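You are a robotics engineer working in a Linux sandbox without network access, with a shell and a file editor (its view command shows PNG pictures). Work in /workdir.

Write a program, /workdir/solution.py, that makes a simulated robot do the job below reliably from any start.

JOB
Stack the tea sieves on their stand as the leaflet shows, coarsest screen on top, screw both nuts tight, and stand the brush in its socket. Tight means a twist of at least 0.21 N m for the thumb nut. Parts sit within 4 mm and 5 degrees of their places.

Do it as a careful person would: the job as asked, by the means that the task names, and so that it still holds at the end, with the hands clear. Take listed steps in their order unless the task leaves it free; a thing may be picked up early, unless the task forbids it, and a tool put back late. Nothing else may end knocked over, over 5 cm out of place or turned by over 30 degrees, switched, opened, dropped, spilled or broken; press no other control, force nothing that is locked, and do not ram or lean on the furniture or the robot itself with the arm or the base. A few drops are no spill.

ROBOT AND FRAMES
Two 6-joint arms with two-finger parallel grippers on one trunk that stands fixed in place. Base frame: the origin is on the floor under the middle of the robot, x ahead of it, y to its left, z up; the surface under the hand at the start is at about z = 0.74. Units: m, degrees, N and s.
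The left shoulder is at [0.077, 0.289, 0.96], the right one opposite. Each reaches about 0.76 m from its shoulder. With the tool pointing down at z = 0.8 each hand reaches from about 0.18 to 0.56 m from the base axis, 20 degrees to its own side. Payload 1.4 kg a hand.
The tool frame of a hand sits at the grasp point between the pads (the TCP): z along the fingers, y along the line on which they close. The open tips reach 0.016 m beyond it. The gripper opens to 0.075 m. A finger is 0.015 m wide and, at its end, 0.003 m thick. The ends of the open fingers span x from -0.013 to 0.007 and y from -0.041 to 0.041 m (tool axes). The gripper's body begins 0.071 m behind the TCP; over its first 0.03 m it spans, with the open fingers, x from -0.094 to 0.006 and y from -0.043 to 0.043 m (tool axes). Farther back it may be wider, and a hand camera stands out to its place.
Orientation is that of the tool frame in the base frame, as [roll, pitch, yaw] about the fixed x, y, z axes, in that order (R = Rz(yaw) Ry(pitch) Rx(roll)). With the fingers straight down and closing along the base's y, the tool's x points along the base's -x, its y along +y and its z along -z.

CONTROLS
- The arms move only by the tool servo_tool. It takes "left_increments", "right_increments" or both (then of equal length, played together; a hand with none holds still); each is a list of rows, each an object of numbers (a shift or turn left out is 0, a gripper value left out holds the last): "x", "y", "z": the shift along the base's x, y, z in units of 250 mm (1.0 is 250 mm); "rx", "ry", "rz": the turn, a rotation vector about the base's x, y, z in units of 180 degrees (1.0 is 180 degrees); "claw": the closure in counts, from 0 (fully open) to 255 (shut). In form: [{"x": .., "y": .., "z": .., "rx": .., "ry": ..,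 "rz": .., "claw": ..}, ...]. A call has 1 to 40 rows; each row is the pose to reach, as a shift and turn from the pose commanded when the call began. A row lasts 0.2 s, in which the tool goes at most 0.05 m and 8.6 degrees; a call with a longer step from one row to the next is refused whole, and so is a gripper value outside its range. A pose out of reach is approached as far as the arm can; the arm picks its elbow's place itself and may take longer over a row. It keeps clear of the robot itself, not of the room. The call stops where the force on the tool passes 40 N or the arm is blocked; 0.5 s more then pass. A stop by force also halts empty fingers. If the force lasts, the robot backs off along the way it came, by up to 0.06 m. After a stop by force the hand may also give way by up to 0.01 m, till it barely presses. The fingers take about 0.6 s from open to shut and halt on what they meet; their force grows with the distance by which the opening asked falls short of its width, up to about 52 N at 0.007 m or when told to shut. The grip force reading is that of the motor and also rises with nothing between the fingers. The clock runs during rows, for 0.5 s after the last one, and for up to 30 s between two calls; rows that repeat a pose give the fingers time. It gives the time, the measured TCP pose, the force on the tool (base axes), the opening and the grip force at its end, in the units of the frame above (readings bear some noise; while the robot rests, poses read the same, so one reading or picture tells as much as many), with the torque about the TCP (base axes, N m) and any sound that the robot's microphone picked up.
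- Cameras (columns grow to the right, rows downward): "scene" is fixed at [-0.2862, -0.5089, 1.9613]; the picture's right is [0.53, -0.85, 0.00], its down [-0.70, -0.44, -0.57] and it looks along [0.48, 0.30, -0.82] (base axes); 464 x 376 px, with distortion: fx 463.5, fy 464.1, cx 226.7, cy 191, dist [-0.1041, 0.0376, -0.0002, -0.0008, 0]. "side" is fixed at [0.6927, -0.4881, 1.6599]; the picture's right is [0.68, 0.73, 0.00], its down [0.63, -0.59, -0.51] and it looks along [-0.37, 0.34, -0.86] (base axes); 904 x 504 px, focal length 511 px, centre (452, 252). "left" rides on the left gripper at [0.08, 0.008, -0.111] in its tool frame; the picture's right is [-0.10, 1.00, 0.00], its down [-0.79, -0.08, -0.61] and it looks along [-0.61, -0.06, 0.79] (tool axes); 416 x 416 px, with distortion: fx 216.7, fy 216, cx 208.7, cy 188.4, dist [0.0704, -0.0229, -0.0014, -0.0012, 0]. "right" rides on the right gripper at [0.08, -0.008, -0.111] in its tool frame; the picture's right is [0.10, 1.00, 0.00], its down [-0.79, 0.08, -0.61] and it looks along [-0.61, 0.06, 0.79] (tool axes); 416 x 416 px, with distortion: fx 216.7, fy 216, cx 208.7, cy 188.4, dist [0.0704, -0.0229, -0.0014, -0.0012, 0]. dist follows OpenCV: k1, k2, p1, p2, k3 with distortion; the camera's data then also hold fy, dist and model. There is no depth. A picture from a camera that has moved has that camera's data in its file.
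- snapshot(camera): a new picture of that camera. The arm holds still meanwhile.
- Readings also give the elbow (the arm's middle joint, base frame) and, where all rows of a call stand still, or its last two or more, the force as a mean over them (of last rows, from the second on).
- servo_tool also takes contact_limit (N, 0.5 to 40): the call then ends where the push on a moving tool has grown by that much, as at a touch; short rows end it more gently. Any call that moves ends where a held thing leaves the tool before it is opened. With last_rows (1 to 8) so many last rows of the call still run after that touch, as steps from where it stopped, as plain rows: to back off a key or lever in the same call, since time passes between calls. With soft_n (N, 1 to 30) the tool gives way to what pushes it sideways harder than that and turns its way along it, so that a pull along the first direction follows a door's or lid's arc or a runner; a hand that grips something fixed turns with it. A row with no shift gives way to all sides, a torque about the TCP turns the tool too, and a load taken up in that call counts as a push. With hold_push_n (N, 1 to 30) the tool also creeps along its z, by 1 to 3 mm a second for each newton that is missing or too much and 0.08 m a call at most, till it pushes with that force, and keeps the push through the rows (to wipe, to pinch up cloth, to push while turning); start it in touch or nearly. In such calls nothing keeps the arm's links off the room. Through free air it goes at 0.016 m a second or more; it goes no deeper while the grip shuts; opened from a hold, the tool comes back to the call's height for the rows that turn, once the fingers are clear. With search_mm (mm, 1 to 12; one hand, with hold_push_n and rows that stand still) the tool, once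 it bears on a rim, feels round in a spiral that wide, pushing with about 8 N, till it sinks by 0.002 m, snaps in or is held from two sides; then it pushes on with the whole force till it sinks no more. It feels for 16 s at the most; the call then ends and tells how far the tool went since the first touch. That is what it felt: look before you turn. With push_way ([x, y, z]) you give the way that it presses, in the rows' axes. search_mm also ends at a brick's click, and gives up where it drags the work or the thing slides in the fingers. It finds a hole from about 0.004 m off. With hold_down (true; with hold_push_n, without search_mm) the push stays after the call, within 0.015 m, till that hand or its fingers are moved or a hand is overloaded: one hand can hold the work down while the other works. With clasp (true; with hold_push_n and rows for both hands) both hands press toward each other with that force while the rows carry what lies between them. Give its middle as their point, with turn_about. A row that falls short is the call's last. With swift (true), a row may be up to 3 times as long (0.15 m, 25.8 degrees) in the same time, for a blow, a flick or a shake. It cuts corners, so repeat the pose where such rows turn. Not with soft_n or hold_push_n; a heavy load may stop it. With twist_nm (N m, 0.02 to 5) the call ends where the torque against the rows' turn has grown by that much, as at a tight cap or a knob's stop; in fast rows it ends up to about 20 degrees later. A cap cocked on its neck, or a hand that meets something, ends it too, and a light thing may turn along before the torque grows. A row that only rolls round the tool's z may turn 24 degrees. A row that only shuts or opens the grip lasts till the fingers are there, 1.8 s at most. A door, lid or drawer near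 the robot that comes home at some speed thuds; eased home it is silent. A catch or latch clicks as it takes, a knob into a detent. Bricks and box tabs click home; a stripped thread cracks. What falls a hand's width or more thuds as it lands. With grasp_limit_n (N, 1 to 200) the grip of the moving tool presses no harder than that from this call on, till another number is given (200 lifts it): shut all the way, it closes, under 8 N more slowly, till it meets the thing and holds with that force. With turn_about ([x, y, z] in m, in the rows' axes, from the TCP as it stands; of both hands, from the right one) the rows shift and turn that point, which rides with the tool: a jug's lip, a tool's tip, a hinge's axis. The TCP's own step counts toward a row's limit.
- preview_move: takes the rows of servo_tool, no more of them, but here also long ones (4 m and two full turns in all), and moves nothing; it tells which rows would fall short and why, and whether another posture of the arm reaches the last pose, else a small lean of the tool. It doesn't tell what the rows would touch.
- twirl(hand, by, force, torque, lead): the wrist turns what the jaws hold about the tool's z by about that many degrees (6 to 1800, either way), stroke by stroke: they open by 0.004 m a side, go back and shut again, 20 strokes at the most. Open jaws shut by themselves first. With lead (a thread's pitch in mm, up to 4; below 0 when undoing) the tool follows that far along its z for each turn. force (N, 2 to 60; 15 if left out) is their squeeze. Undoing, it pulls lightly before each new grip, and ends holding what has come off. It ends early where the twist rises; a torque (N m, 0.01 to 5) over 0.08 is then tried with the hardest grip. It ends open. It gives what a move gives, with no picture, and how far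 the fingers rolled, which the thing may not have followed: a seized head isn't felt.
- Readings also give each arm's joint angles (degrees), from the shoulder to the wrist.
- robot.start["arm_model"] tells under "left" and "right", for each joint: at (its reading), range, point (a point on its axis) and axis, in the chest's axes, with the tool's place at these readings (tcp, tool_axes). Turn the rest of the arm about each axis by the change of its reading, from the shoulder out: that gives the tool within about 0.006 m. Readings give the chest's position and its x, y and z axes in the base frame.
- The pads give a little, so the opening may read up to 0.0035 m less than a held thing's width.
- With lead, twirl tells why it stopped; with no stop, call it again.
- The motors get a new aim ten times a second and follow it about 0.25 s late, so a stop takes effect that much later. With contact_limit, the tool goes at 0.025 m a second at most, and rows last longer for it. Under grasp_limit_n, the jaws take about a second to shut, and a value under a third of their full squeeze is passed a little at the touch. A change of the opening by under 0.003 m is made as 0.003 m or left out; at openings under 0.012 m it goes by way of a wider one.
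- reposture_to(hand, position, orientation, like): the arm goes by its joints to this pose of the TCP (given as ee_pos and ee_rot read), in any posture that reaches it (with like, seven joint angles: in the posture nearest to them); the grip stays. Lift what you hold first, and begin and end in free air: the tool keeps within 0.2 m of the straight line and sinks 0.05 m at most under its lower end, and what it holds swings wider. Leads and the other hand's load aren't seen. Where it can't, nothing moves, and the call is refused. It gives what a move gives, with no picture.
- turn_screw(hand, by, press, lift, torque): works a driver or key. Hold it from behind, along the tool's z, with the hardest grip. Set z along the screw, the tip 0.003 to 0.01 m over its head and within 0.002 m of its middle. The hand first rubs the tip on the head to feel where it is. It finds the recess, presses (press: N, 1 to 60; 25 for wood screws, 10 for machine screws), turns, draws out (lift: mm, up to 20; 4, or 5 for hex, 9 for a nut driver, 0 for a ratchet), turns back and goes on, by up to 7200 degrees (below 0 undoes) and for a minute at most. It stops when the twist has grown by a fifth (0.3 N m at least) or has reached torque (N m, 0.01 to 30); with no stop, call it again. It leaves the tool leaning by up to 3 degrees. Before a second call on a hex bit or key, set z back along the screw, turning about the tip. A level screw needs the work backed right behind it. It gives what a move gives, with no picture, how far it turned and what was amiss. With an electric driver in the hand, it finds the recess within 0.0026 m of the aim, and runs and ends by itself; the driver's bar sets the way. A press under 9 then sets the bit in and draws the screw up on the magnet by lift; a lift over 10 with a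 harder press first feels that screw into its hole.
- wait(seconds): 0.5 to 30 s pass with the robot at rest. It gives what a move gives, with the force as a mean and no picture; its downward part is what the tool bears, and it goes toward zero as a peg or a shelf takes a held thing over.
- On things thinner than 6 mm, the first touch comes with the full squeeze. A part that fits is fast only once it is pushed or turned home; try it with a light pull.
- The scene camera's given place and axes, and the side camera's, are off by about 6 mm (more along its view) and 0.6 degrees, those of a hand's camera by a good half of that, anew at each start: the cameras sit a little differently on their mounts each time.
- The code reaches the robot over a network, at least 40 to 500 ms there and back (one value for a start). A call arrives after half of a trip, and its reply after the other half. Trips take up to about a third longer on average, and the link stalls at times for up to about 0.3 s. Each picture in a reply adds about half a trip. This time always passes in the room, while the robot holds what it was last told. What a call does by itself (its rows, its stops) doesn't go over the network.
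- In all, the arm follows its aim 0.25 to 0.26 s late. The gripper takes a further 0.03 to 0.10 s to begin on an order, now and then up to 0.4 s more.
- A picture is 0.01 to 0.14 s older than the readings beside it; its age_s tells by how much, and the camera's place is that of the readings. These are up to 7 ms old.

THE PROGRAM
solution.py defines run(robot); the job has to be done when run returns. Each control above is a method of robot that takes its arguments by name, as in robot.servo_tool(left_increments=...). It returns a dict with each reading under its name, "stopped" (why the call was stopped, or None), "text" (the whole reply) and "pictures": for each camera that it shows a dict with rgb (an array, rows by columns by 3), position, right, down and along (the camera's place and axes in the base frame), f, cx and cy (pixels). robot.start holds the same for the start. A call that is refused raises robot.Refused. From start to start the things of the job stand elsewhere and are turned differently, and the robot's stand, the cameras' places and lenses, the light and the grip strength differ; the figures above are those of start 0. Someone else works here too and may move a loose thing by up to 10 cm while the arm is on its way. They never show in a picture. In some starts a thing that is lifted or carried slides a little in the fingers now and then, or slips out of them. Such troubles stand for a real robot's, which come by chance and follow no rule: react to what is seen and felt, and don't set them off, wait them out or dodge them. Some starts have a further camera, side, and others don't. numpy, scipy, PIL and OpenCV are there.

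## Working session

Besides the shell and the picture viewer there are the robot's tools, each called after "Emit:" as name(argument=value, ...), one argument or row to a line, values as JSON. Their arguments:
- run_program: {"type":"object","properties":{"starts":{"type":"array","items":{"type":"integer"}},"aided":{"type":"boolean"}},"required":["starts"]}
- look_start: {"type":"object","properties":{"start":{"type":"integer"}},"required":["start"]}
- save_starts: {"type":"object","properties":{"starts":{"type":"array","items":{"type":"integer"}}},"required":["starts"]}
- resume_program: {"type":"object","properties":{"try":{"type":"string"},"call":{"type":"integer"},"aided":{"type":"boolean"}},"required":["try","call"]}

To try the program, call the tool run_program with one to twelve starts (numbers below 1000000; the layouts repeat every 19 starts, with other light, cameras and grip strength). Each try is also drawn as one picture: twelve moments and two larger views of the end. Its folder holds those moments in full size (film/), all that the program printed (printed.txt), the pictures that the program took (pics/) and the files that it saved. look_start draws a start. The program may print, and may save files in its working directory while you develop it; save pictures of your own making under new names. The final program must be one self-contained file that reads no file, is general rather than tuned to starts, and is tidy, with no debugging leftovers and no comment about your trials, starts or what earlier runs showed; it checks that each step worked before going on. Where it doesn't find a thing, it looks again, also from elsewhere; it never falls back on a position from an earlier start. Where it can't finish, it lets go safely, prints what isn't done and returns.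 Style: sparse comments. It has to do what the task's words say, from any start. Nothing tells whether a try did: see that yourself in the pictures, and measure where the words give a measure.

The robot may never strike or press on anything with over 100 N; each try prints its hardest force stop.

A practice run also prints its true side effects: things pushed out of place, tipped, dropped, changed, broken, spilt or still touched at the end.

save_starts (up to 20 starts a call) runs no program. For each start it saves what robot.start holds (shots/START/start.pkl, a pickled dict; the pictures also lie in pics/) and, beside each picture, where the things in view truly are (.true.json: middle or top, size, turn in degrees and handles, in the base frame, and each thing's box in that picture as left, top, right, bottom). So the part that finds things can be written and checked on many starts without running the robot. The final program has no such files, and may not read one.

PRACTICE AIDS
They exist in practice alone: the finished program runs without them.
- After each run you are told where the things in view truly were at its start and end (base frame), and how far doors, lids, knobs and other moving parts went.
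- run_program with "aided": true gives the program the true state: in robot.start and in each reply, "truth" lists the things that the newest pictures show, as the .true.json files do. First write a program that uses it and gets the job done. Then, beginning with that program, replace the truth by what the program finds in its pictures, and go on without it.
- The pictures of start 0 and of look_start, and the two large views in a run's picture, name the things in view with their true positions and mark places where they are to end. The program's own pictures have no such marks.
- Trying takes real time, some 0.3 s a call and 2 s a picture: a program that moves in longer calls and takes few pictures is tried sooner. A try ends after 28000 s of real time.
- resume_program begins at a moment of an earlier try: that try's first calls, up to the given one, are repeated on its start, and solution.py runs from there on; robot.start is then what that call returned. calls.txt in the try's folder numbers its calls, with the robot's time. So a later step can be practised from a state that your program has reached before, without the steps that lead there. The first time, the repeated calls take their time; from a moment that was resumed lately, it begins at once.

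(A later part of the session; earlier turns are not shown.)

```bash
cd /workdir; cat src/g_job.py
```

```text
# ---------------------------------------------------------------- grips and seats

PLATE, PITCH, SKIRT, LEDGE = 0.01, 0.034, 0.008, 0.011
RIMS = PLATE + 0.03 + PITCH * np.arange(4)
BAR_SEAT, NUT_SEAT, THREAD_TOP, STUD_TIP = 0.146, 0.156, 0.163, 0.17
SOCKET_FLOOR, SOCKET_TOP = 0.0105, 0.0343
TIP = np.array([0.001, 0.0, 0.016])
AZIMUTHS = np.radians(np.arange(-170, 181, 10))
PICK_HEIGHTS = (0, 0.015, 0.04)
OVER = 0.02


class Grasp:
    """The tool's pose on an upright part, its tips depth below a point, and the width that it should then read."""

    def __init__(self, point, depth, tilt, width, liking=0.0):
        tip = np.array(point) - (0.4 * depth * np.tan(np.radians(22 - tilt)), 0, depth)
        self.pose = rigid(tip, pointing(0, tilt)) @ rigid(-TIP)
        self.width, self.opening, self.liking = width, width + 0.018, liking - abs(tilt - 20) / 40


def grasps(name):
    top, tilts = SHAPES[name].height, (5, 14, 22, 30, 36, 42)
    if name in ("pan", "ring"):
        return [Grasp((0, side * 0.049, top), 0.017, tilt, 0.004) for tilt in tilts for side in (1, -1)]
    if name.endswith("screen"):
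        return [Grasp((0, 0, top), 0.014, tilt, 0.012) for tilt in tilts]
    if name == "lid":
        return [Grasp((0, 0, top), 0.017, tilt, 0.0152) for tilt in tilts]
    if name == "bar":
        return [Grasp((x, 0, top), 0.0085, tilt, 0.0375, -3 * abs(x)) for tilt in tilts for x in (-0.02, 0, 0.025)]
    if name == "nut":
        return [Grasp((0, 0, top), 0.011, tilt, 0.0288) for tilt in (-15, -5) + tilts]
    return [Grasp((0, 0, z), 0.016, tilt, 0.0136, tilt / 40 - 0.5 - 10 * (z - 0.06))
            for tilt in (-20, -10, 20, 30, 42, 48, 54, 60) for z in (0.06, 0.07)]


class Seat:
    """Where a part belongs, on the stand or (without one) on the table, and how far above that it begins to enter."""

    def __init__(self, stand, local, entry=0.0, below=None):
        self.stand, self.local, self.entry, self.below = stand, local, entry, below

    def pose(self, play=0.0003):
        """The pose of the seated part: centred on the part below, and by some play nearer to the stand's axis."""
        T = self.stand.pose() @ self.local if self.stand else self.local
        if self.below is None:
            return T
        off = apply(inverse(T), self.below.place()) * (1, 1, 0)
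        return T @ rigid(off - unit(off) * min(np.linalg.norm(off), play))

    def heights(self):
        return np.linspace(0, self.entry + OVER, 3)

    def offset(self, thing):
        return inverse(self.pose()) @ thing.pose()

    def holds(self, thing):
        T = self.offset(thing)
        slope = np.hypot(T[2, 0], T[2, 1]) if thing.shape.round else abs(T[2, 0])
        high = T[2, 3] + thing.shape.radius * slope
        return not thing.lost and np.hypot(T[0, 3], T[1, 3]) < 0.004 and high < max(0.003, 0.25 * self.entry)


def turnings(thing):
    return rigid(R=turn(2, AZIMUTHS if thing.shape.round else np.array([0, np.pi])))


def resting(thing):
    """A thing's pose, set upright unless it clearly leans."""
    T = thing.pose()
    return T if tilt_of(T) > 6 else rigid(T[:3, 3], turn(2, yaw_of(T)))


def rolled(degrees):
    """A roll of the bar about its length, which its holes allow and which lets the arm reach farther."""
    return turned_about(np.eye(4), UP * 0.004, turn(0, np.radians(degrees)))


def nearest_turning(thing, base, grip, near):
    """The tool's pose that has the thing at base, with the bearing nearest to that of the pose near."""
    T = base @ grip
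    if thing.shape.round:
        M = base[:3, :3].T @ near[:3, :3] @ grip[:3, :3].T
        return base @ rigid(R=turn(2, np.arctan2(M[1, 0] - M[0, 1], M[0, 0] + M[1, 1]))) @ grip
    return T if T[:3, 1] @ near[:3, 1] > 0 else base @ rigid(R=turn(2, np.pi)) @ grip


# ---------------------------------------------------------------- looking for things

VIEWS = (((0.38, 0.12, 1.0), -35, 15), ((0.3, 0.12, 0.98), 0, 0), ((0.37, 0.36, 1.0), 5, 12),
         ((0.25, 0.14, 0.97), -70, 0), ((0.25, 0.33, 1.0), -10, 3), ((0.46, 0.22, 0.98), -15, 25))
PARK = ((0.28, 0.42, 1.0), -10, 10)
SIGHT = np.array([-0.38, 0.0, 0.925])
TABLE_SPOTS = np.array([(x, y, TABLE) for x in (0.28, 0.48) for y in (-0.45, -0.27, -0.09, 0.09, 0.27, 0.45)])


def view_pose(hand, view):
    p, azimuth, tilt = view
    return rigid(np.multiply(p, (1, SIDE[hand.name], 1)), pointing(azimuth * SIDE[hand.name], tilt))


class Lookout:
    """Both hands, as the bearers of their cameras."""

    def __init__(self, robot):
        self.world = World(robot.start)
        self.hands = [Hand(robot, self.world, name) for name in HANDS]
        self.stand = self.world.stand

    def survey(self):
        for view, hand in itertools.product(VIEWS, self.hands):
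            hand.follow([view_pose(hand, view)])
            self.world.discover(hand.look())
            if all(thing.known for thing in self.world.things):
                return

    def park(self, hand):
        if np.linalg.norm(hand.miss(view_pose(hand, PARK))) > 0.03:
            hand.travel(view_pose(hand, PARK))

    def make_way_for(self, hand):
        for other in self.hands:
            if other is not hand:
                self.park(other)

    def viewpoints(self, point, distance, count):
        """Hands and poses from which a camera sees a point, the nearest first and then from other sides."""
        R = np.array([pointing(azimuth, tilt) for azimuth in range(-120, 121, 20) for tilt in (0, 15, 30, 45)])
        views = []
        for hand in self.hands:
            room = hand.room(OPEN)
            poses = rigid(point - R @ (distance * SIGHT + hand.tool.mount[:3, 3]), R)
            sight = np.c_[np.linspace(0, 0.7 * distance, 12)[:, None] * SIGHT + hand.tool.mount[:3, 3], np.zeros(12)]
            poses = poses[(room.ease(poses) > 5) & (room.gap(poses) > 0.025)]
            for T, clear in zip(poses, room.gaps(poses, sight).min(1)):
                effort = np.linalg.norm(hand.miss(T)) + 0.1 * np.linalg.norm(rotvec(T @ inverse(hand.pose())))
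                views.append([effort - 15 * min(clear, 0.02), hand, T])
        for _ in range(min(count, len(views))):
            _, hand, T = views.pop(int(np.argmin([view[0] for view in views])))
            yield hand, T
            for view in views:
                view[0] += 2 * np.exp(-np.linalg.norm(rotvec(view[2] @ inverse(T))) ** 2)

    def look_from(self, hand, T, opening=None):
        self.make_way_for(hand)
        route = hand.room(max(hand.tool.opening, opening or 0)).route(hand.pose(), T)
        if route:
            hand.travel(T, opening, route)
            self.world.discover(hand.look())

    def find(self, thing):
        """Looks for a lost thing around its last place, and then all over the table."""
        last = thing.place() if thing.known else np.array([0.4, 0.0, TABLE])
        spots = sorted(TABLE_SPOTS, key=lambda spot: np.linalg.norm(spot - last))
        for point, count in [(last, 3)] + [(spot, 1) for spot in spots] + [(last, 6)]:
            for hand, T in self.viewpoints(point, 0.33, count) if thing.lost else ():
                self.look_from(hand, T, OPEN)
                if not thing.lost:
                    return
        if thing.lost:
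            raise Trouble("the %s can't be found" % thing.name)

    def sight(self, hand, thing):
        """Makes sure of a thing that ought to be in the hand camera's view."""
        picture = hand.look()
        if not thing.seen:
            thing.lost = True
            self.world.discover(picture)
            raise Trouble("the %s is not where it was" % thing.name)

    def sight_stand(self, hand):
        hand.look()
        family = [thing for thing in self.world.things if self.stand in (thing, thing.parent)]
        if not any(thing.seen for thing in family) and any(thing.match and thing.match.count > 25 for thing in family):
            self.stand.lost = True
            raise Trouble("the stand is not where it was")


# ---------------------------------------------------------------- picking and placing

class Fitter(Lookout):
    def __init__(self, robot):
        super().__init__(robot)
        self.homes = {}

    def options(self, hand, thing, base, grip, opening, heights):
        """Tool poses that have the thing at base, and what each is worth."""
        poses = base @ turnings(thing) @ grip
        without = () if np.allclose(base[:3, 3], thing.place()) else (thing,)
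        worth = Room(self.world, hand.name, opening, without=without).worth(
            poses, heights, apply(inverse(grip), UP * min(thing.shape.height, 0.04)))
        facing = unit(-poses[:, :2, 0]) @ unit(base[:2, 3] - arm_base(hand.name)[:2])
        return poses, np.where(worth > 0, worth + 0.3 * (1 + facing), -9)

    def seatings(self, hand, thing, seat, grip, opening):
        """Worth, tool pose and roll of the ways to seat a thing, the best first."""
        ways = []
        for roll in (0, 3, -3, 6, -6, 9, -9, 12, -12) if seat.stand and not thing.shape.round else (0,):
            poses, worth = self.options(hand, thing, seat.pose() @ rolled(roll), grip, opening, seat.heights())
            ways += [(w - (roll / 12) ** 2 - abs(roll) / 20, T, roll) for w, T in zip(worth, poses) if w > 0]
        return sorted(ways, key=lambda way: -way[0])

    def plans(self, thing, start, seat):
        """Worth, hand, grasp and picking pose of the ways to take a thing from start to its seat, the best first."""
        plans = []
        for hand, grasp in itertools.product(self.hands, grasps(thing.name)):
            picks, worth = self.options(hand, thing, start, grasp.pose, grasp.opening, PICK_HEIGHTS)
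            for placing, _, _ in self.seatings(hand, thing, seat, grasp.pose, grasp.opening)[:1] if worth.max() > 0 else ():
                plans.append((min(worth.max(), placing) + 0.3 * placing + grasp.liking, hand, grasp, picks[worth.argmax()]))
        return sorted(plans, key=lambda plan: -plan[0])

    def free_places(self, thing):
        """Places on the trays that this thing or a large one has left."""
        others = [other for other in self.world.known() if other is not thing and other.parent is None]
        return [Seat(None, home) for owner, home in self.homes.items()
                if (owner is thing or owner.shape.round and thing.shape.round and owner.shape.radius > 0.04)
                and not any(other.shape.round and np.linalg.norm((other.place() - home[:3, 3])[:2])
                            < other.shape.radius + thing.shape.radius + 0.01 for other in others)]

    def relay(self, thing, seat):
        """Sets a thing down where it can be taken on to its seat."""
        legs = []
        for place in self.free_places(thing):
            second = self.plans(thing, place.pose(), seat)
            first = second and self.plans(thing, resting(thing), place)
            if first:
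                legs.append((min(first[0][0], second[0][0]), first[0], place))
        if not legs:
            raise Trouble("the %s is out of reach" % thing.name)
        _, (_, hand, grasp, near), place = max(legs, key=lambda leg: leg[0])
        self.pick(hand, thing, grasp, near)
        self.put_down(hand, place)

    def pick(self, hand, thing, grasp, near):
        def target(height):
            return raised(nearest_turning(thing, resting(thing), grasp.pose, near), height)

        self.make_way_for(hand)
        for _ in range(2):
            hand.travel(target(0.04), grasp.opening)
            self.sight(hand, thing)
            if np.linalg.norm(hand.miss(target(0.04))[:2]) < 0.009:
                break
        hand.lower(target(0.02), 0.003, 2)
        self.sight(hand, thing)
        hand.lower(target(0), 0.0015)
        if hand.miss(target(0))[2] < -0.005:
            raise Trouble("the fingers didn't get round the %s" % thing.name)
        self.homes.setdefault(thing, resting(thing))
        hand.take(thing, grasp)
        hand.rise(0.035)
        hand.look()

    def carry(self, hand, seat):
        """Brings the load over a seat; gives the roll with which it is to enter."""
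        thing = hand.load
        for _, T, roll in self.seatings(hand, thing, seat, inverse(thing.local), hand.grasp.opening)[:6]:
            over = raised(T, seat.entry + OVER)
            route = hand.room().route(hand.pose(), over)
            if route:
                hand.travel(over, route=route)
                return roll
        raise Trouble("no way to carry the %s" % thing.name)

    def put_down(self, hand, place):
        thing = hand.load
        self.carry(hand, place)
        for height in (0.008, 0):
            hand.look()
            hand.lower(raised(nearest_turning(thing, place.pose(), inverse(thing.local), hand.pose()), height), 0.003, 2)
        hand.let_go()
        hand.rise(0.04)
        hand.look()

    def peep(self, hand):
        """Looks past the load from both sides, as it hides its seat from straight above."""
        over, room = hand.pose(), hand.room()
        for side in (1, -1):
            aside = shifted(over, side * unit(over[:3, 1] * (1, 1, 0)) * (0.02 + min(hand.load.shape.radius, 0.02)))
            way = between(over, aside)
            if room.ease(way).min() > 1 and room.gap(way).min() > min(0.006, room.gap(over[None])[0] - 0.001):
                hand.follow([aside])
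                self.sight_stand(hand)
        hand.follow([over])

    def insert(self, hand, seat, roll):
        """Sets the load lightly on its seat's mouth and draws it across till it drops in."""
        thing, near = hand.load, hand.pose()
        stacked, entered = thing.shape.round and thing.shape.radius > 0.04, min(0.0035, seat.entry - 0.002)
        last = 0.0 if abs(roll) < 4 else seat.entry - 0.01

        def target(height, off=0.0, play=0.0003):
            base = seat.pose(play) @ rolled(roll)
            return shifted(nearest_turning(thing, base, inverse(thing.local), near), off + UP * height)

        def depth():
            return seat.entry + hand.miss(target(0))[2]

        for attempt in range(12):
            way = turn(2, yaw_of(near) + 2.4 * (attempt - 1))[:, 0]
            off = -0.002 * way * (attempt > 0)
            if attempt % 4 == 0 and (attempt or not stacked):
                self.peep(hand)
            self.sight_stand(hand)
            if np.linalg.norm(hand.miss(target(0))[:2]) > 0.008 or depth() > -0.008:
                hand.follow([target(seat.entry + OVER)])
            hand.lower(target(seat.entry + 0.011, off), 0.002, 2)
            hand.look()
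            hand.lower(target(seat.entry + 0.004, off), 0.0007, 4)
            hand.nudge(UP * min(depth() - 0.008, -0.003))
            self.note("touch", hand, seat)
            if depth() < entered:
                pressed, before = hand.aim, hand.pose()
                hand.nudge(0.009 * (way if attempt else unit(hand.miss(target(0)) * (1, 1, 0))) - 0.001 * UP, 0.002)
                self.note("drag", hand, seat)
                hand.nudge((pressed - hand.aim + 0.7 * (hand.pose() - before))[:3, 3] * (1, 1, 0) - 0.002 * UP)
                self.note("back", hand, seat)
            if depth() > entered:
                for _ in range(2):
                    miss = hand.miss(target(last, play=0.001)) * (stacked, stacked, 1)
                    if np.hypot(miss[0], miss[1]) > 0.001 or miss[2] < -0.001:
                        hand.nudge(np.clip(miss, (-0.003, -0.003, -1), (0.003, 0.003, 0)), 0.004)
                        self.note("down", hand, seat)
                if depth() > seat.entry - last - max(0.002, 0.15 * seat.entry):
                    return
            hand.follow([raised(hand.pose(), max(depth(), 0) + 0.01), target(seat.entry + OVER)])
        raise Trouble("the %s doesn't go into its place" % thing.name)

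    def note(self, *a):
        pass

    def inspect(self, hand, thing, seat):
        """Sees whether a thing that was let go sits in its seat, from other sides too if it doesn't seem to."""
        self.settle(thing, seat, spread((1, 1, 1.2), 0.8))
        hand.look()
        for hand, T in self.viewpoints(thing.place() + UP * thing.shape.height, 0.2, 3):
            if thing.seen and seat.holds(thing):
                break
            self.look_from(hand, T)
        thing.lost = not thing.seen

    def settle(self, thing, seat, covariance):
        off = np.clip(seat.offset(thing)[:3, 3] * (1, 1, 0), -0.0012, 0.0012)
        yaw = np.pi * (not thing.shape.round and seat.offset(thing)[0, 0] < 0)
        thing.hang(self.stand, inverse(self.stand.pose()) @ seat.pose() @ rigid(off, turn(2, yaw)), covariance)

    def recover(self):
        """Gets both hands empty and clear of the parts."""
        for hand in self.hands:
            if hand.room().gap(hand.pose()[None])[0] < 0.02:
                hand.rise(0.04)
            if hand.load:
                hand.look()
                thing = hand.load
                places = [place for place in self.free_places(thing)
                          if self.seatings(hand, thing, place, inverse(thing.local), hand.grasp.opening)]
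                self.put_down(hand, places[-1] if places else Seat(None, self.homes[thing]))

    def persist(self, step, *arguments):
        """Tries a step again after trouble."""
        for left in range(7, -1, -1):
            try:
                if left < 7:
                    self.recover()
                return step(*arguments)
            except Trouble as trouble:
                if not left or "can't be found" in str(trouble):
                    raise
                print("Trying again, as", trouble)

    def install(self, thing, seat):
        self.find(self.stand)
        self.find(thing)
        if not seat.holds(thing):
            if not self.plans(thing, resting(thing), seat):
                self.relay(thing, seat)
            for _, hand, grasp, near in self.plans(thing, resting(thing), seat)[:1]:
                self.pick(hand, thing, grasp, near)
                self.insert(hand, seat, self.carry(hand, seat))
                hand.let_go()
                hand.rise(0.04)
                self.inspect(hand, thing, seat)
        if not seat.holds(thing):
            raise Trouble("the %s doesn't sit right" % thing.name)
        self.settle(thing, seat, spread((0.7, 0.7, 0.4), 0.3))


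# ---------------------------------------------------------------- screwing a nut down

THREAD, MOST_TURNS = 0.00125, 10
LOOSE, FIRM = 0.044, 0.0245
TIGHT, SNUG = 0.21, 0.34


class Screwing:
    """Strokes of one hand about a stud's axis, with the tool tilted so that the arm can reach."""

    def __init__(self, fitter, nut, seat):
        self.fitter, self.nut, self.seat = fitter, nut, seat
        self.turned, self.frictions = 0.0, [0.12]
        self.hand = self.grasp = None
        self.low = self.high = 0.0

    def plan(self):
        """Chooses the hand and the tilt that allow the longest stroke."""
        best, bearings = -np.inf, np.radians(np.arange(0, 360, 4))
        for hand, grasp in itertools.product(self.fitter.hands, grasps("nut")):
            poses = self.seat.pose() @ rigid(R=turn(2, bearings)) @ grasp.pose
            room = Room(self.fitter.world, hand.name, LOOSE, without=(self.nut,))
            worth = room.worth(poses, (NUT_SEAT - THREAD_TOP, 0, 0.012), apply(inverse(grasp.pose), UP * 0.016))
            for span in re.finditer("1{5,}", "".join("01"[int(w > 0.2)] for w in np.tile(worth, 2))):
                middle, half = 2 * (span.start() + span.end() - 1), min(2 * (len(span.group()) - 1), 60)
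                value = half + 15 * grasp.liking - 20 * np.linalg.norm(hand.miss(poses[0]))
                if value > best:
                    best, self.hand, self.grasp, self.low, self.high = value, hand, grasp, middle - half, middle + half
        if best == -np.inf:
            raise Trouble("no hand can turn the nut")

    def place(self):
        sunk = min(self.turned / 360 * THREAD, THREAD_TOP - NUT_SEAT)
        return raised(self.seat.local, -sunk)

    def pose(self, bearing, dz=0.0):
        return self.fitter.stand.pose() @ self.place() @ rigid(UP * dz, turn(2, np.radians(bearing))) @ self.grasp.pose

    def bearing(self):
        middle = (self.low + self.high) / 2
        return middle + np.degrees(wrap(yaw_of(self.hand.pose() @ inverse(self.pose(middle)))))

    def swing(self, to, opening, dz=0.0, **options):
        """Sets the opening and turns to a bearing."""
        start = self.bearing()
        way = np.linspace(start, to, int(abs(to - start) / 8.2) + 2)[1:]
        return self.hand.play([self.hand.aim] + [self.hand.command(self.pose(b, dz)) for b in way], opening, **options)

    def torque(self):
        return self.hand.torque_about(self.seat.pose()[:3, 3])

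    def look(self):
        self.nut.hang(self.fitter.stand, self.place(), spread((0.3, 0.3, 2), 0.5))
        self.fitter.sight_stand(self.hand)

    def work(self):
        self.fitter.find(self.fitter.stand)
        self.plan()
        hand, middle = self.hand, (self.low + self.high) / 2
        self.fitter.make_way_for(hand)
        hand.travel(self.pose(middle, 0.025), LOOSE)
        self.look()
        hand.grip(LOOSE)
        hand.lower(self.pose(middle), 0.002)
        for stroke in itertools.count():
            if self.turned > 360 * MOST_TURNS:
                raise Trouble("the nut doesn't come tight")
            if not self.swing(self.high, LOOSE):
                raise Trouble("the %s hand was stopped at the nut" % hand.name)
            if stroke % 4 == 0:
                self.look()
            free = self.swing(self.low, FIRM, -0.003 if self.turned < 720 else -0.001, twist_nm=0.18)
            self.note("stroke")
            if abs(hand.tool.opening - self.grasp.width) > 0.002:
                hand.grip(LOOSE)
                raise Trouble("the fingers lost the nut")
            self.turned += self.high - self.bearing()
            if free and self.torque() < np.median(self.frictions) + 0.13 and self.turned < 360 * 7:
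                self.frictions.append(self.torque())
            elif self.tighten():
                self.turned = 360 * (THREAD_TOP - NUT_SEAT) / THREAD
                hand.rise(0.03)
                self.look()
                return

    def tighten(self):
        """Turns in small steps with the hardest grip; tells whether the twist got well beyond tight."""
        hand, friction, best = self.hand, max(np.median(self.frictions), 0.08), 0.0
        for _ in range(3):
            bearing = min((self.low + self.high) / 2 + 20, self.high)
            self.swing(bearing, LOOSE)
            self.look()
            hand.lower(self.pose(bearing), 0.0012, 2)
            hand.grip(0)
            twists = [0.0]
            while bearing > self.low and best < SNUG and twists[-1] > max(twists) - 0.15:
                step = 3 if twists[-1] > 0.08 or best > 0.1 else 6
                bearing, self.turned = bearing - step, self.turned + step
                hand.play([hand.command(self.pose(bearing))] * 2)
                twists.append(self.torque() - friction)
                best = max(best, min(twists[-2:]))
                self.note("wring")
                if len(twists) > 4 and best < 0.1:
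                    break
            hand.grip(LOOSE)
            if not 0.1 < best < SNUG:
                break
        return best > TIGHT + 0.03

    def note(self, what):
        pass


# ---------------------------------------------------------------- the job

def steps(fitter):
    """What is to be done, in order: a description, a method and its arguments."""
    stand, pan, *rings, fine, medium, coarse, lid, bar, nut, other_nut, brush = fitter.world.things

    def placing(thing, z, entry, at=(0, 0), below=None):
        return "place the " + thing.name, fitter.install, thing, Seat(stand, rigid((*at, z)), entry, below)

    todo = [placing(pan, PLATE, 0.0045)]
    for rim_height, below, ring, sieve in zip(RIMS, [pan, *rings], rings, (fine, medium, coarse)):
        todo.append(placing(ring, rim_height - SKIRT, SKIRT, below=below))
        todo.append(placing(sieve, rim_height - SKIRT + LEDGE, ring.shape.height - LEDGE, below=ring))
    todo.append(placing(lid, RIMS[3] - SKIRT, SKIRT, below=rings[2]))
    todo.append(placing(bar, BAR_SEAT, STUD_TIP - BAR_SEAT))
    for thing, stud in zip((nut, other_nut), STUDS):
        todo.append(placing(thing, THREAD_TOP, STUD_TIP - THREAD_TOP, stud))
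        todo.append(("screw the nut tight", Screwing(fitter, thing, todo[-1][3]).work))
    todo.append(placing(brush, SOCKET_FLOOR, SOCKET_TOP - SOCKET_FLOOR, SOCKET))
    return todo


def withdraw(fitter):
    """Sets down what is held and takes both hands out of the way."""
    for step in [fitter.recover] * 2 + [lambda hand=hand: fitter.park(hand) for hand in fitter.hands]:
        try:
            step()
        except Trouble as trouble:
            print("While withdrawing,", trouble)


def run(robot):
    fitter = Fitter(robot)
    todo = steps(fitter)
    try:
        fitter.survey()
        while todo:
            fitter.persist(*todo[0][1:])
            todo.pop(0)
        print("Done: the sieves are stacked, both nuts are tight and the brush stands in its socket.")
    except (Trouble, robot.Refused) as trouble:
        print("Stopped, as %s. Not done: %s." % (trouble, "; ".join(step[0] for step in todo)))
    withdraw(fitter)
```

```bash
cd /workdir; cat src/a_geom.py src/b_shapes.py
```

```text
"""Stacks the tea sieves on their stand, clamps them and stands the brush in its socket."""
import itertools
import re

import cv2
import numpy as np
from scipy.sparse.csgraph import dijkstra
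from scipy.spatial.transform import Rotation

HANDS = ("left", "right")
SIDE = {"left": 1, "right": -1}
TABLE = 0.74
UP = np.array([0.0, 0.0, 1.0])


# ---------------------------------------------------------------- geometry

def turn(axis, angle):
    """Rotation matrices about a coordinate axis; the angle (radians) may be an array."""
    c, s = np.cos(angle), np.sin(angle)
    i, j = (axis + 1) % 3, (axis + 2) % 3
    R = np.zeros(np.shape(angle) + (3, 3))
    R[..., axis, axis] = 1
    R[..., i, i], R[..., i, j], R[..., j, i], R[..., j, j] = c, -s, s, c
    return R


def rigid(p=(0, 0, 0), R=np.eye(3)):
    p = np.asarray(p, float)
    T = np.zeros(np.broadcast_shapes(p.shape[:-1], R.shape[:-2]) + (4, 4))
    T[..., :3, :3], T[..., :3, 3], T[..., 3, 3] = R, p, 1
    return T


def inverse(T):
    R = np.swapaxes(T[..., :3, :3], -1, -2)
    return rigid(-(R @ T[..., :3, 3:])[..., 0], R)


def apply(T, points):
    return np.asarray(points) @ T[:3, :3].T + T[:3, 3]


def twist(v):
    v = np.array(v, float)
    return rigid(v[..., :3], Rotation.from_rotvec(v[..., 3:]).as_matrix())


def untwist(T):
    return np.concatenate([T[..., :3, 3], rotvec(T)], -1)


def adjoint(T):
    R = T[:3, :3]
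    return np.block([[R, np.cross(T[:3, 3], R.T).T], [np.zeros((3, 3)), R]])


def spread(mm, degrees):
    """Covariance of a twist, from its deviations along and about each axis."""
    return np.diag(np.r_[np.broadcast_to(mm, 3) / 1000, np.radians(np.broadcast_to(degrees, 3))] ** 2 + 1e-14)


def rotvec(R):
    return Rotation.from_matrix(R[..., :3, :3]).as_rotvec()


def shifted(T, d):
    return rigid(d) @ T


def raised(T, dz):
    return shifted(T, UP * dz)


def turned_about(T, point, R):
    return rigid(point, R) @ shifted(T, -np.asarray(point))


def yaw_of(T):
    return np.arctan2(T[1, 0], T[0, 0])


def tilt_of(T):
    return np.degrees(np.arccos(np.clip(T[2, 2], -1, 1)))


def wrap(angle):
    return (angle + np.pi) % (2 * np.pi) - np.pi


def unit(v):
    return v / (np.linalg.norm(v, axis=-1, keepdims=True) + 1e-12)


def pointing(azimuth, tilt, lean=0.0):
    """Tool axes: fingers down, tipped ahead by tilt and sideways by lean, facing azimuth (degrees)."""
    return turn(2, np.radians(azimuth)) @ turn(0, np.radians(lean)) @ turn(1, np.pi - np.radians(tilt))


def between(A, B, step=0.01, angle=4.0):
    """Poses on the straight way from A to B, without A."""
    d, r = B[:3, 3] - A[:3, 3], rotvec(B @ inverse(A))
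    n = int(max(1, np.ceil(np.linalg.norm(d) / step), np.ceil(np.degrees(np.linalg.norm(r)) / angle)))
    u = np.arange(1, n + 1)[:, None] / n
    return rigid(A[:3, 3] + u * d, Rotation.from_rotvec(u * r).as_matrix() @ A[:3, :3])


# ---------------------------------------------------------------- arm kinematics

SHOULDER, UPPER_ARM, FOREARM, ELBOW_BEND, WRIST = 0.02, 0.264, 0.2523, np.radians(13.76), 0.074
WRIST_TO_TCP = np.array([0.044, 0.0, 0.166])
JOINT_LOW = np.radians([-140, -88, 13.76, -88, -88, -118])
JOINT_HIGH = np.radians([140, 118, 175, 88, 88, 118])


def arm_base(hand):
    return np.array([0.06, 0.3 * SIDE[hand], 0.96])


def forward(hand, q):
    """Tool poses for joint angles q (..., 6), signed alike for both arms."""
    a2, a3, a4 = q[..., 1], q[..., 1] + q[..., 2] - ELBOW_BEND, q[..., 1] + q[..., 2] + q[..., 3]
    r = SHOULDER + UPPER_ARM * np.sin(a2) + FOREARM * np.sin(a3) + WRIST * np.sin(a4)
    z = UPPER_ARM * np.cos(a2) + FOREARM * np.cos(a3) + WRIST * np.cos(a4)
    R = turn(2, q[..., 0]) @ turn(1, a4) @ turn(0, q[..., 4]) @ turn(2, q[..., 5])
    wrist = np.stack([r * np.cos(q[..., 0]), r * np.sin(q[..., 0]), z], -1)
    return rigid(arm_base(hand) + wrist + R @ WRIST_TO_TCP, R)


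def joints(hand, T):
    """Joint angles for tool poses; the elbow comes out beyond straight where a pose is too far."""
    w = T[..., :3, 3] - T[..., :3, :3] @ WRIST_TO_TCP - arm_base(hand)
    q1 = np.arctan2(w[..., 1], w[..., 0])
    R = turn(2, -q1) @ T[..., :3, :3]
    a4 = np.arctan2(R[..., 0, 2], R[..., 2, 2]) % (2 * np.pi)
    q5 = -np.arcsin(np.clip(R[..., 1, 2], -1, 1))
    q6 = np.arctan2(R[..., 1, 0], R[..., 1, 1])
    r = np.hypot(w[..., 0], w[..., 1]) - SHOULDER - WRIST * np.sin(a4)
    z = w[..., 2] - WRIST * np.cos(a4)
    c = (r * r + z * z - UPPER_ARM ** 2 - FOREARM ** 2) / (2 * UPPER_ARM * FOREARM)
    bend = np.arccos(np.clip(c, -1, 1)) - np.maximum(c - 1, 0)
    q2 = np.arctan2(r, z) - np.arctan2(FOREARM * np.sin(bend), UPPER_ARM + FOREARM * np.cos(bend))
    q3 = bend + ELBOW_BEND
    return np.stack([q1, q2, q3, a4 - q2 - q3, q5, q6], -1)


def read_pose(reply, hand):
    R = Rotation.from_euler("xyz", reply[hand + "_ee_rot"], degrees=True).as_matrix()
    return rigid(reply[hand + "_ee_pos"], R)


# ---------------------------------------------------------------- shapes
# A part's origin is the middle of its underside. An edge's colour is its Lab step from outside to inside.

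LIGHT, DARK, ANY = (1, 0, 0), (-1, 0, 0), (0, 0, 0)
GREEN, WOOD, BROWN = (0, -1, -0.5), (0, -0.5, 1), (-0.4, 0.1, 1)
NEAR, FAR = 1, -1
STUDS = np.array([[0.08, 0.0], [-0.08, 0.0]])
SOCKET = np.array([0.078, -0.0465])


class Circle:
    def __init__(self, z, r, colour, facing=0, at=(0, 0)):
        self.centre, self.r, self.colour, self.facing = np.array([*at, z]), r, colour, facing

    def marks(self, eye, spacing):
        """Points on the edge, with the ways along it and out of it."""
        a = np.linspace(0, 2 * np.pi, max(12, int(2 * np.pi * self.r / spacing)), endpoint=False)
        out = np.stack([np.cos(a), np.sin(a), 0 * a], -1)
        return self.centre + self.r * out, np.cross(UP, out), out


class Flanks:
    facing = 0

    def __init__(self, low, high, r, colour, at=(0, 0)):
        self.low, self.high, self.r, self.colour, self.at = low, high, r, colour, np.array([*at, 0])

    def marks(self, eye, spacing):
        d = eye - self.at
        away = np.hypot(d[0], d[1])
        n = max(3, int((self.high - self.low) / spacing * away / np.hypot(away, d[2] - self.high)))
        a = np.arctan2(d[1], d[0]) + np.repeat([1, -1], n) * np.arccos(min(self.r / away, 1))
        out = np.stack([np.cos(a), np.sin(a), 0 * a], -1)
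        z = np.tile(self.low + (np.arange(n) + 0.5) / n * (self.high - self.low), 2)
        return self.at + self.r * out + z[:, None] * UP, np.tile(UP, (2 * n, 1)), out


class Line:
    def __init__(self, a, b, out, colour, facing=0):
        self.a, self.b, self.out, self.colour, self.facing = np.array(a), np.array(b), out, colour, facing

    def marks(self, eye, spacing):
        n = max(2, int(np.linalg.norm(self.b - self.a) / spacing))
        u = (np.arange(n)[:, None] + 0.5) / n
        return self.a + u * (self.b - self.a), np.tile(unit(self.b - self.a), (n, 1)), np.tile(self.out, (n, 1))


def rectangle(a, b, z, colour, facing=0, corner=0.003):
    return [edge for s in (1, -1) for edge in (
        Line((s * a, corner - b, z), (s * a, b - corner, z), (s, 0, 0), colour, facing),
        Line((corner - a, s * b, z), (a - corner, s * b, z), (0, s, 0), colour, facing))]


class Tube:
    def __init__(self, low, high, outer, inner=-1.0, at=(0, 0)):
        self.low, self.high, self.outer, self.inner, self.at = low, high, outer, inner, np.array(at)

    def distance(self, p):
        r = np.hypot(p[..., 0] - self.at[0], p[..., 1] - self.at[1])
        return beyond(np.maximum(r - self.outer, self.inner - r),
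                      np.maximum(p[..., 2] - self.high, self.low - p[..., 2]))

    def balls(self):
        if self.outer < 0.012:
            return np.array([(*self.at, z, self.outer) for z in np.arange(self.low + self.outer, self.high, 0.008)])
        return np.array([(self.outer * np.cos(a), self.outer * np.sin(a), z, 0) for z in (self.low, self.high)
                         for a in np.arange(0, 2 * np.pi, 0.012 / self.outer)])

    def blocks(self, p, way, start, end, pad):
        t = (np.array([[self.low - pad], [self.high + pad]]) - p[:, 2]) / way[:, 2]
        a, b = np.maximum(t.min(0), start), np.minimum(t.max(0), end)
        q, e = p[:, :2] - self.at, way[:, :2]
        nearest = np.clip(-(q * e).sum(1) / (e * e).sum(1), a, b)
        r = np.linalg.norm(q + e * np.stack([nearest, a, b])[..., None], axis=-1)
        return (b > a) & (r[0] < self.outer + pad) & (r[1:].max(0) > self.inner - pad)


class Box:
    def __init__(self, low, high):
        self.low, self.high = np.array(low), np.array(high)

    def distance(self, p):
        d = np.maximum(p - self.high, self.low - p)
        return beyond(beyond(d[..., 0], d[..., 1]), d[..., 2])

    def balls(self):
        r = (self.high[2] - self.low[2]) / 2
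        x, y = (np.linspace(self.low[k] + r, self.high[k] - r, n) for k, n in ((0, 19), (1, 3)))
        return np.array([(a, b, self.low[2] + r, r) for a in x for b in y])

    def blocks(self, p, way, start, end, pad):
        t = np.stack([self.low - pad - p, self.high + pad - p]) / way
        return np.minimum(t.max(0).min(1), end) > np.maximum(t.min(0).max(1), start)


def beyond(a, b):
    return np.hypot(np.maximum(a, 0), np.maximum(b, 0)) + np.minimum(np.maximum(a, b), 0)


class Shape:
    """Edges and solids of a part; rest is its height over the table at first, sure a convincing likeness."""

    def __init__(self, radius, height, edges, solids, faint=(), rest=0.004, sure=0.42, round_=True):
        self.radius, self.height, self.solids = radius, height, solids
        self.edges, self.clear_edges = [*edges, *faint], len(edges)
        self.rest, self.sure, self.round = rest, sure, round_

    def outline(self, eye, spacing):
        """Marks seen from eye: place, way along (the inside to its left), colour, edge number, whether it must show."""
        parts = []
        for k, edge in enumerate(self.edges):
            p, along, out = edge.marks(eye, spacing)
            to_eye = unit(eye - p)
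            keep = (out * to_eye).sum(1) * edge.facing >= 0.05 * abs(edge.facing)
            along = along * np.where((np.cross(out, along) * to_eye).sum(1) < 0, -1, 1)[:, None]
            colour = unit(np.array(edge.colour, float))
            parts.append(np.c_[p, along, np.tile([*colour, k, k < self.clear_edges], (len(p), 1))][keep])
        return np.concatenate(parts)

    def hides(self, eye, p, pad):
        length = np.linalg.norm(eye - p, axis=1)
        way = (eye - p) / length[:, None] + 1e-9
        start = 0.003 if pad <= 0 else 0.002 + pad
        return np.any([np.zeros(len(p), bool)] + [s.blocks(p, way, start, length, pad) for s in self.solids], 0)


def rim(z):
    return [Circle(z - 0.0008, 0.051, LIGHT, NEAR), Circle(z - 0.0002, 0.0506, LIGHT, FAR),
            Circle(z - 0.0002, 0.0474, ANY, NEAR), Circle(z - 0.0008, 0.047, DARK, FAR)]


def screen(colour):
    return Shape(0.0452, 0.024,
                 [Circle(0.0055, 0.0452, colour, FAR), Circle(0.003, 0.0452, colour, NEAR),
                  Circle(0.0055, 0.0385, -np.array(colour), NEAR), Circle(0.024, 0.0063, colour, FAR),
                  Flanks(0.008, 0.023, 0.0063, colour)],
                 [Tube(0, 0.005, 0.0452), Tube(0, 0.024, 0.0063)])


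def bar(colour, rest):
    return Shape(0.098, 0.01,
                 rectangle(0.096, 0.019, 0.01, colour, FAR) + rectangle(0.096, 0.019, 0.0, colour, NEAR)
                 + [Circle(0.01, 0.0122, (-1, 0, -0.5))] + [Circle(0.01, 0.0046, DARK, 0, at) for at in STUDS],
                 [Box((-0.096, -0.019, 0), (0.096, 0.019, 0.01))], rest=rest, sure=0.33, round_=False)


SHAPES = {
    "stand": Shape(
        0.119, 0.17,
        rectangle(0.1, 0.065, 0.0093, GREEN, FAR) + rectangle(0.0995, 0.0645, 0.004, GREEN, NEAR)
        + [Circle(0.0143, 0.0527, DARK, FAR), Flanks(0.012, 0.032, 0.0118, (0, 1, 1), SOCKET),
           Circle(0.0343, 0.0118, (0.5, 1, 1), FAR, SOCKET), Circle(0.0343, 0.0075, DARK, 0, SOCKET)]
        + [edge for at in STUDS for edge in (
            Circle(0.015, 0.0074, (1, 1, 0), 0, at), Flanks(0.02, 0.075, 0.0039, ANY, at),
            Flanks(0.075, 0.138, 0.0039, ANY, at), Circle(0.147, 0.0068, ANY, FAR, at),
            Flanks(0.152, 0.168, 0.0038, ANY, at), Circle(0.17, 0.003, ANY, FAR, at))],
        [Box((-0.1, -0.065, 0), (0.1, 0.065, 0.009)), Tube(0, 0.0343, 0.0118, 0.0075, SOCKET)]
        + [solid for at in STUDS for solid in (Tube(0, 0.17, 0.0039, at=at), Tube(0.143, 0.147, 0.0068, at=at))],
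        [Circle(0.0143, 0.0565, LIGHT, NEAR), Circle(0.01, 0.0565, DARK, NEAR), Circle(0.0143, 0.0527, DARK, NEAR)], rest=0.0, sure=0.28, round_=False),
    "pan": Shape(0.051, 0.03, rim(0.03), [Tube(0, 0.0295, 0.051, 0.047), Tube(0, 0.002, 0.051)],
                 [Flanks(0.003, 0.027, 0.051, ANY)], sure=0.38),
    "ring": Shape(0.051, 0.042, rim(0.042) + [Circle(0.011, 0.0377, (-1, 0, -1))],
                  [Tube(0.008, 0.0415, 0.051, 0.047), Tube(0, 0.011, 0.046, 0.038)],
                  [Flanks(0.01, 0.039, 0.051, ANY)]),
    "fine screen": screen((0, 0.4, -1)),
    "medium screen": screen((0.3, 0, 1)),
    "coarse screen": screen((0, 1, 0.6)),
    "lid": Shape(0.051, 0.034,
                 [Circle(0.011, 0.051, ANY), Flanks(0.014, 0.032, 0.0076, DARK),
                  Circle(0.0335, 0.0076, DARK, FAR), Circle(0.012, 0.0076, DARK, NEAR)],
                 [Tube(0.008, 0.011, 0.051), Tube(0, 0.011, 0.046), Tube(0.01, 0.0335, 0.0076)], sure=0.5),
    "bar": bar(ANY, 0.0),
    "bar on blocks": bar(WOOD, 0.016),
    "nut": Shape(0.0145, 0.016, [Circle(0.016, 0.0145, (0.3, -1, 1)), Circle(0.016, 0.004, DARK)],
                 [Tube(0.006, 0.016, 0.0145), Tube(0, 0.006, 0.009)]),
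    "brush": Shape(0.01, 0.101, [Flanks(0.002, 0.03, 0.0068, BROWN), Flanks(0.03, 0.06, 0.0068, BROWN),
                                 Circle(0.0005, 0.0065, BROWN, NEAR), Flanks(0.063, 0.074, 0.0075, ANY)],
                   [Tube(0, 0.075, 0.0068), Tube(0.075, 0.101, 0.0095)]),
    "brush in holder": Shape(
        0.012, 0.101,
        [Flanks(0.028, 0.06, 0.0068, BROWN), Flanks(0.002, 0.019, 0.012, WOOD), Circle(0.02, 0.012, WOOD, FAR),
         Circle(0.0, 0.012, WOOD, NEAR), Circle(0.02, 0.0072, DARK, NEAR)],
        [Tube(0, 0.075, 0.0068), Tube(0.075, 0.101, 0.0095), Tube(0, 0.02, 0.012)], sure=0.36),
}

PLINTH = Box((-0.07, -0.44, 0.8), (0.165, 0.44, 0.86))

# A finger in the tool's frame: z, x of its back, thickness.
FINGER = np.array([[0.016, -0.003, 0.003], [0.004, -0.016, 0.005], [-0.016, -0.036, 0.008],
                   [-0.036, -0.058, 0.016], [-0.046, -0.092, 0.021], [-0.07, -0.092, 0.023]])
FINGER_FRONT, OPEN = 0.006, 0.075


def open_fingers():
    z, x = [0.0135, 0.008, 0.0, -0.01, -0.02, -0.03], [-0.0065, -0.0112, -0.0183, -0.0248, -0.0311, -0.0375]
    back = np.c_[x, np.full(6, OPEN / 2), z]
    z, y = [0.0135, 0.006, -0.004, -0.016, -0.028, -0.04], [0.0009, 0.0027, 0.0044, 0.0067, 0.0118, 0.0168]
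    front = np.c_[np.full(6, FINGER_FRONT), OPEN / 2 + np.array(y), z]
    tip = np.array([[0.0027, OPEN / 2 + 0.0005, 0.016], [0.0027, OPEN / 2 + 0.002, 0.016]])
    return Shape(0.06, 0, [Line(a * (1, s, 1), b * (1, s, 1), np.multiply(out, (1, s, 1)), DARK)
                           for line, out in ((back, (-1, -1, 0)), (front, (0, 1, 0)), (tip, (0, 0, 1)))
                           for a, b in zip(line, line[1:]) for s in (1, -1)], [], round_=False)
```

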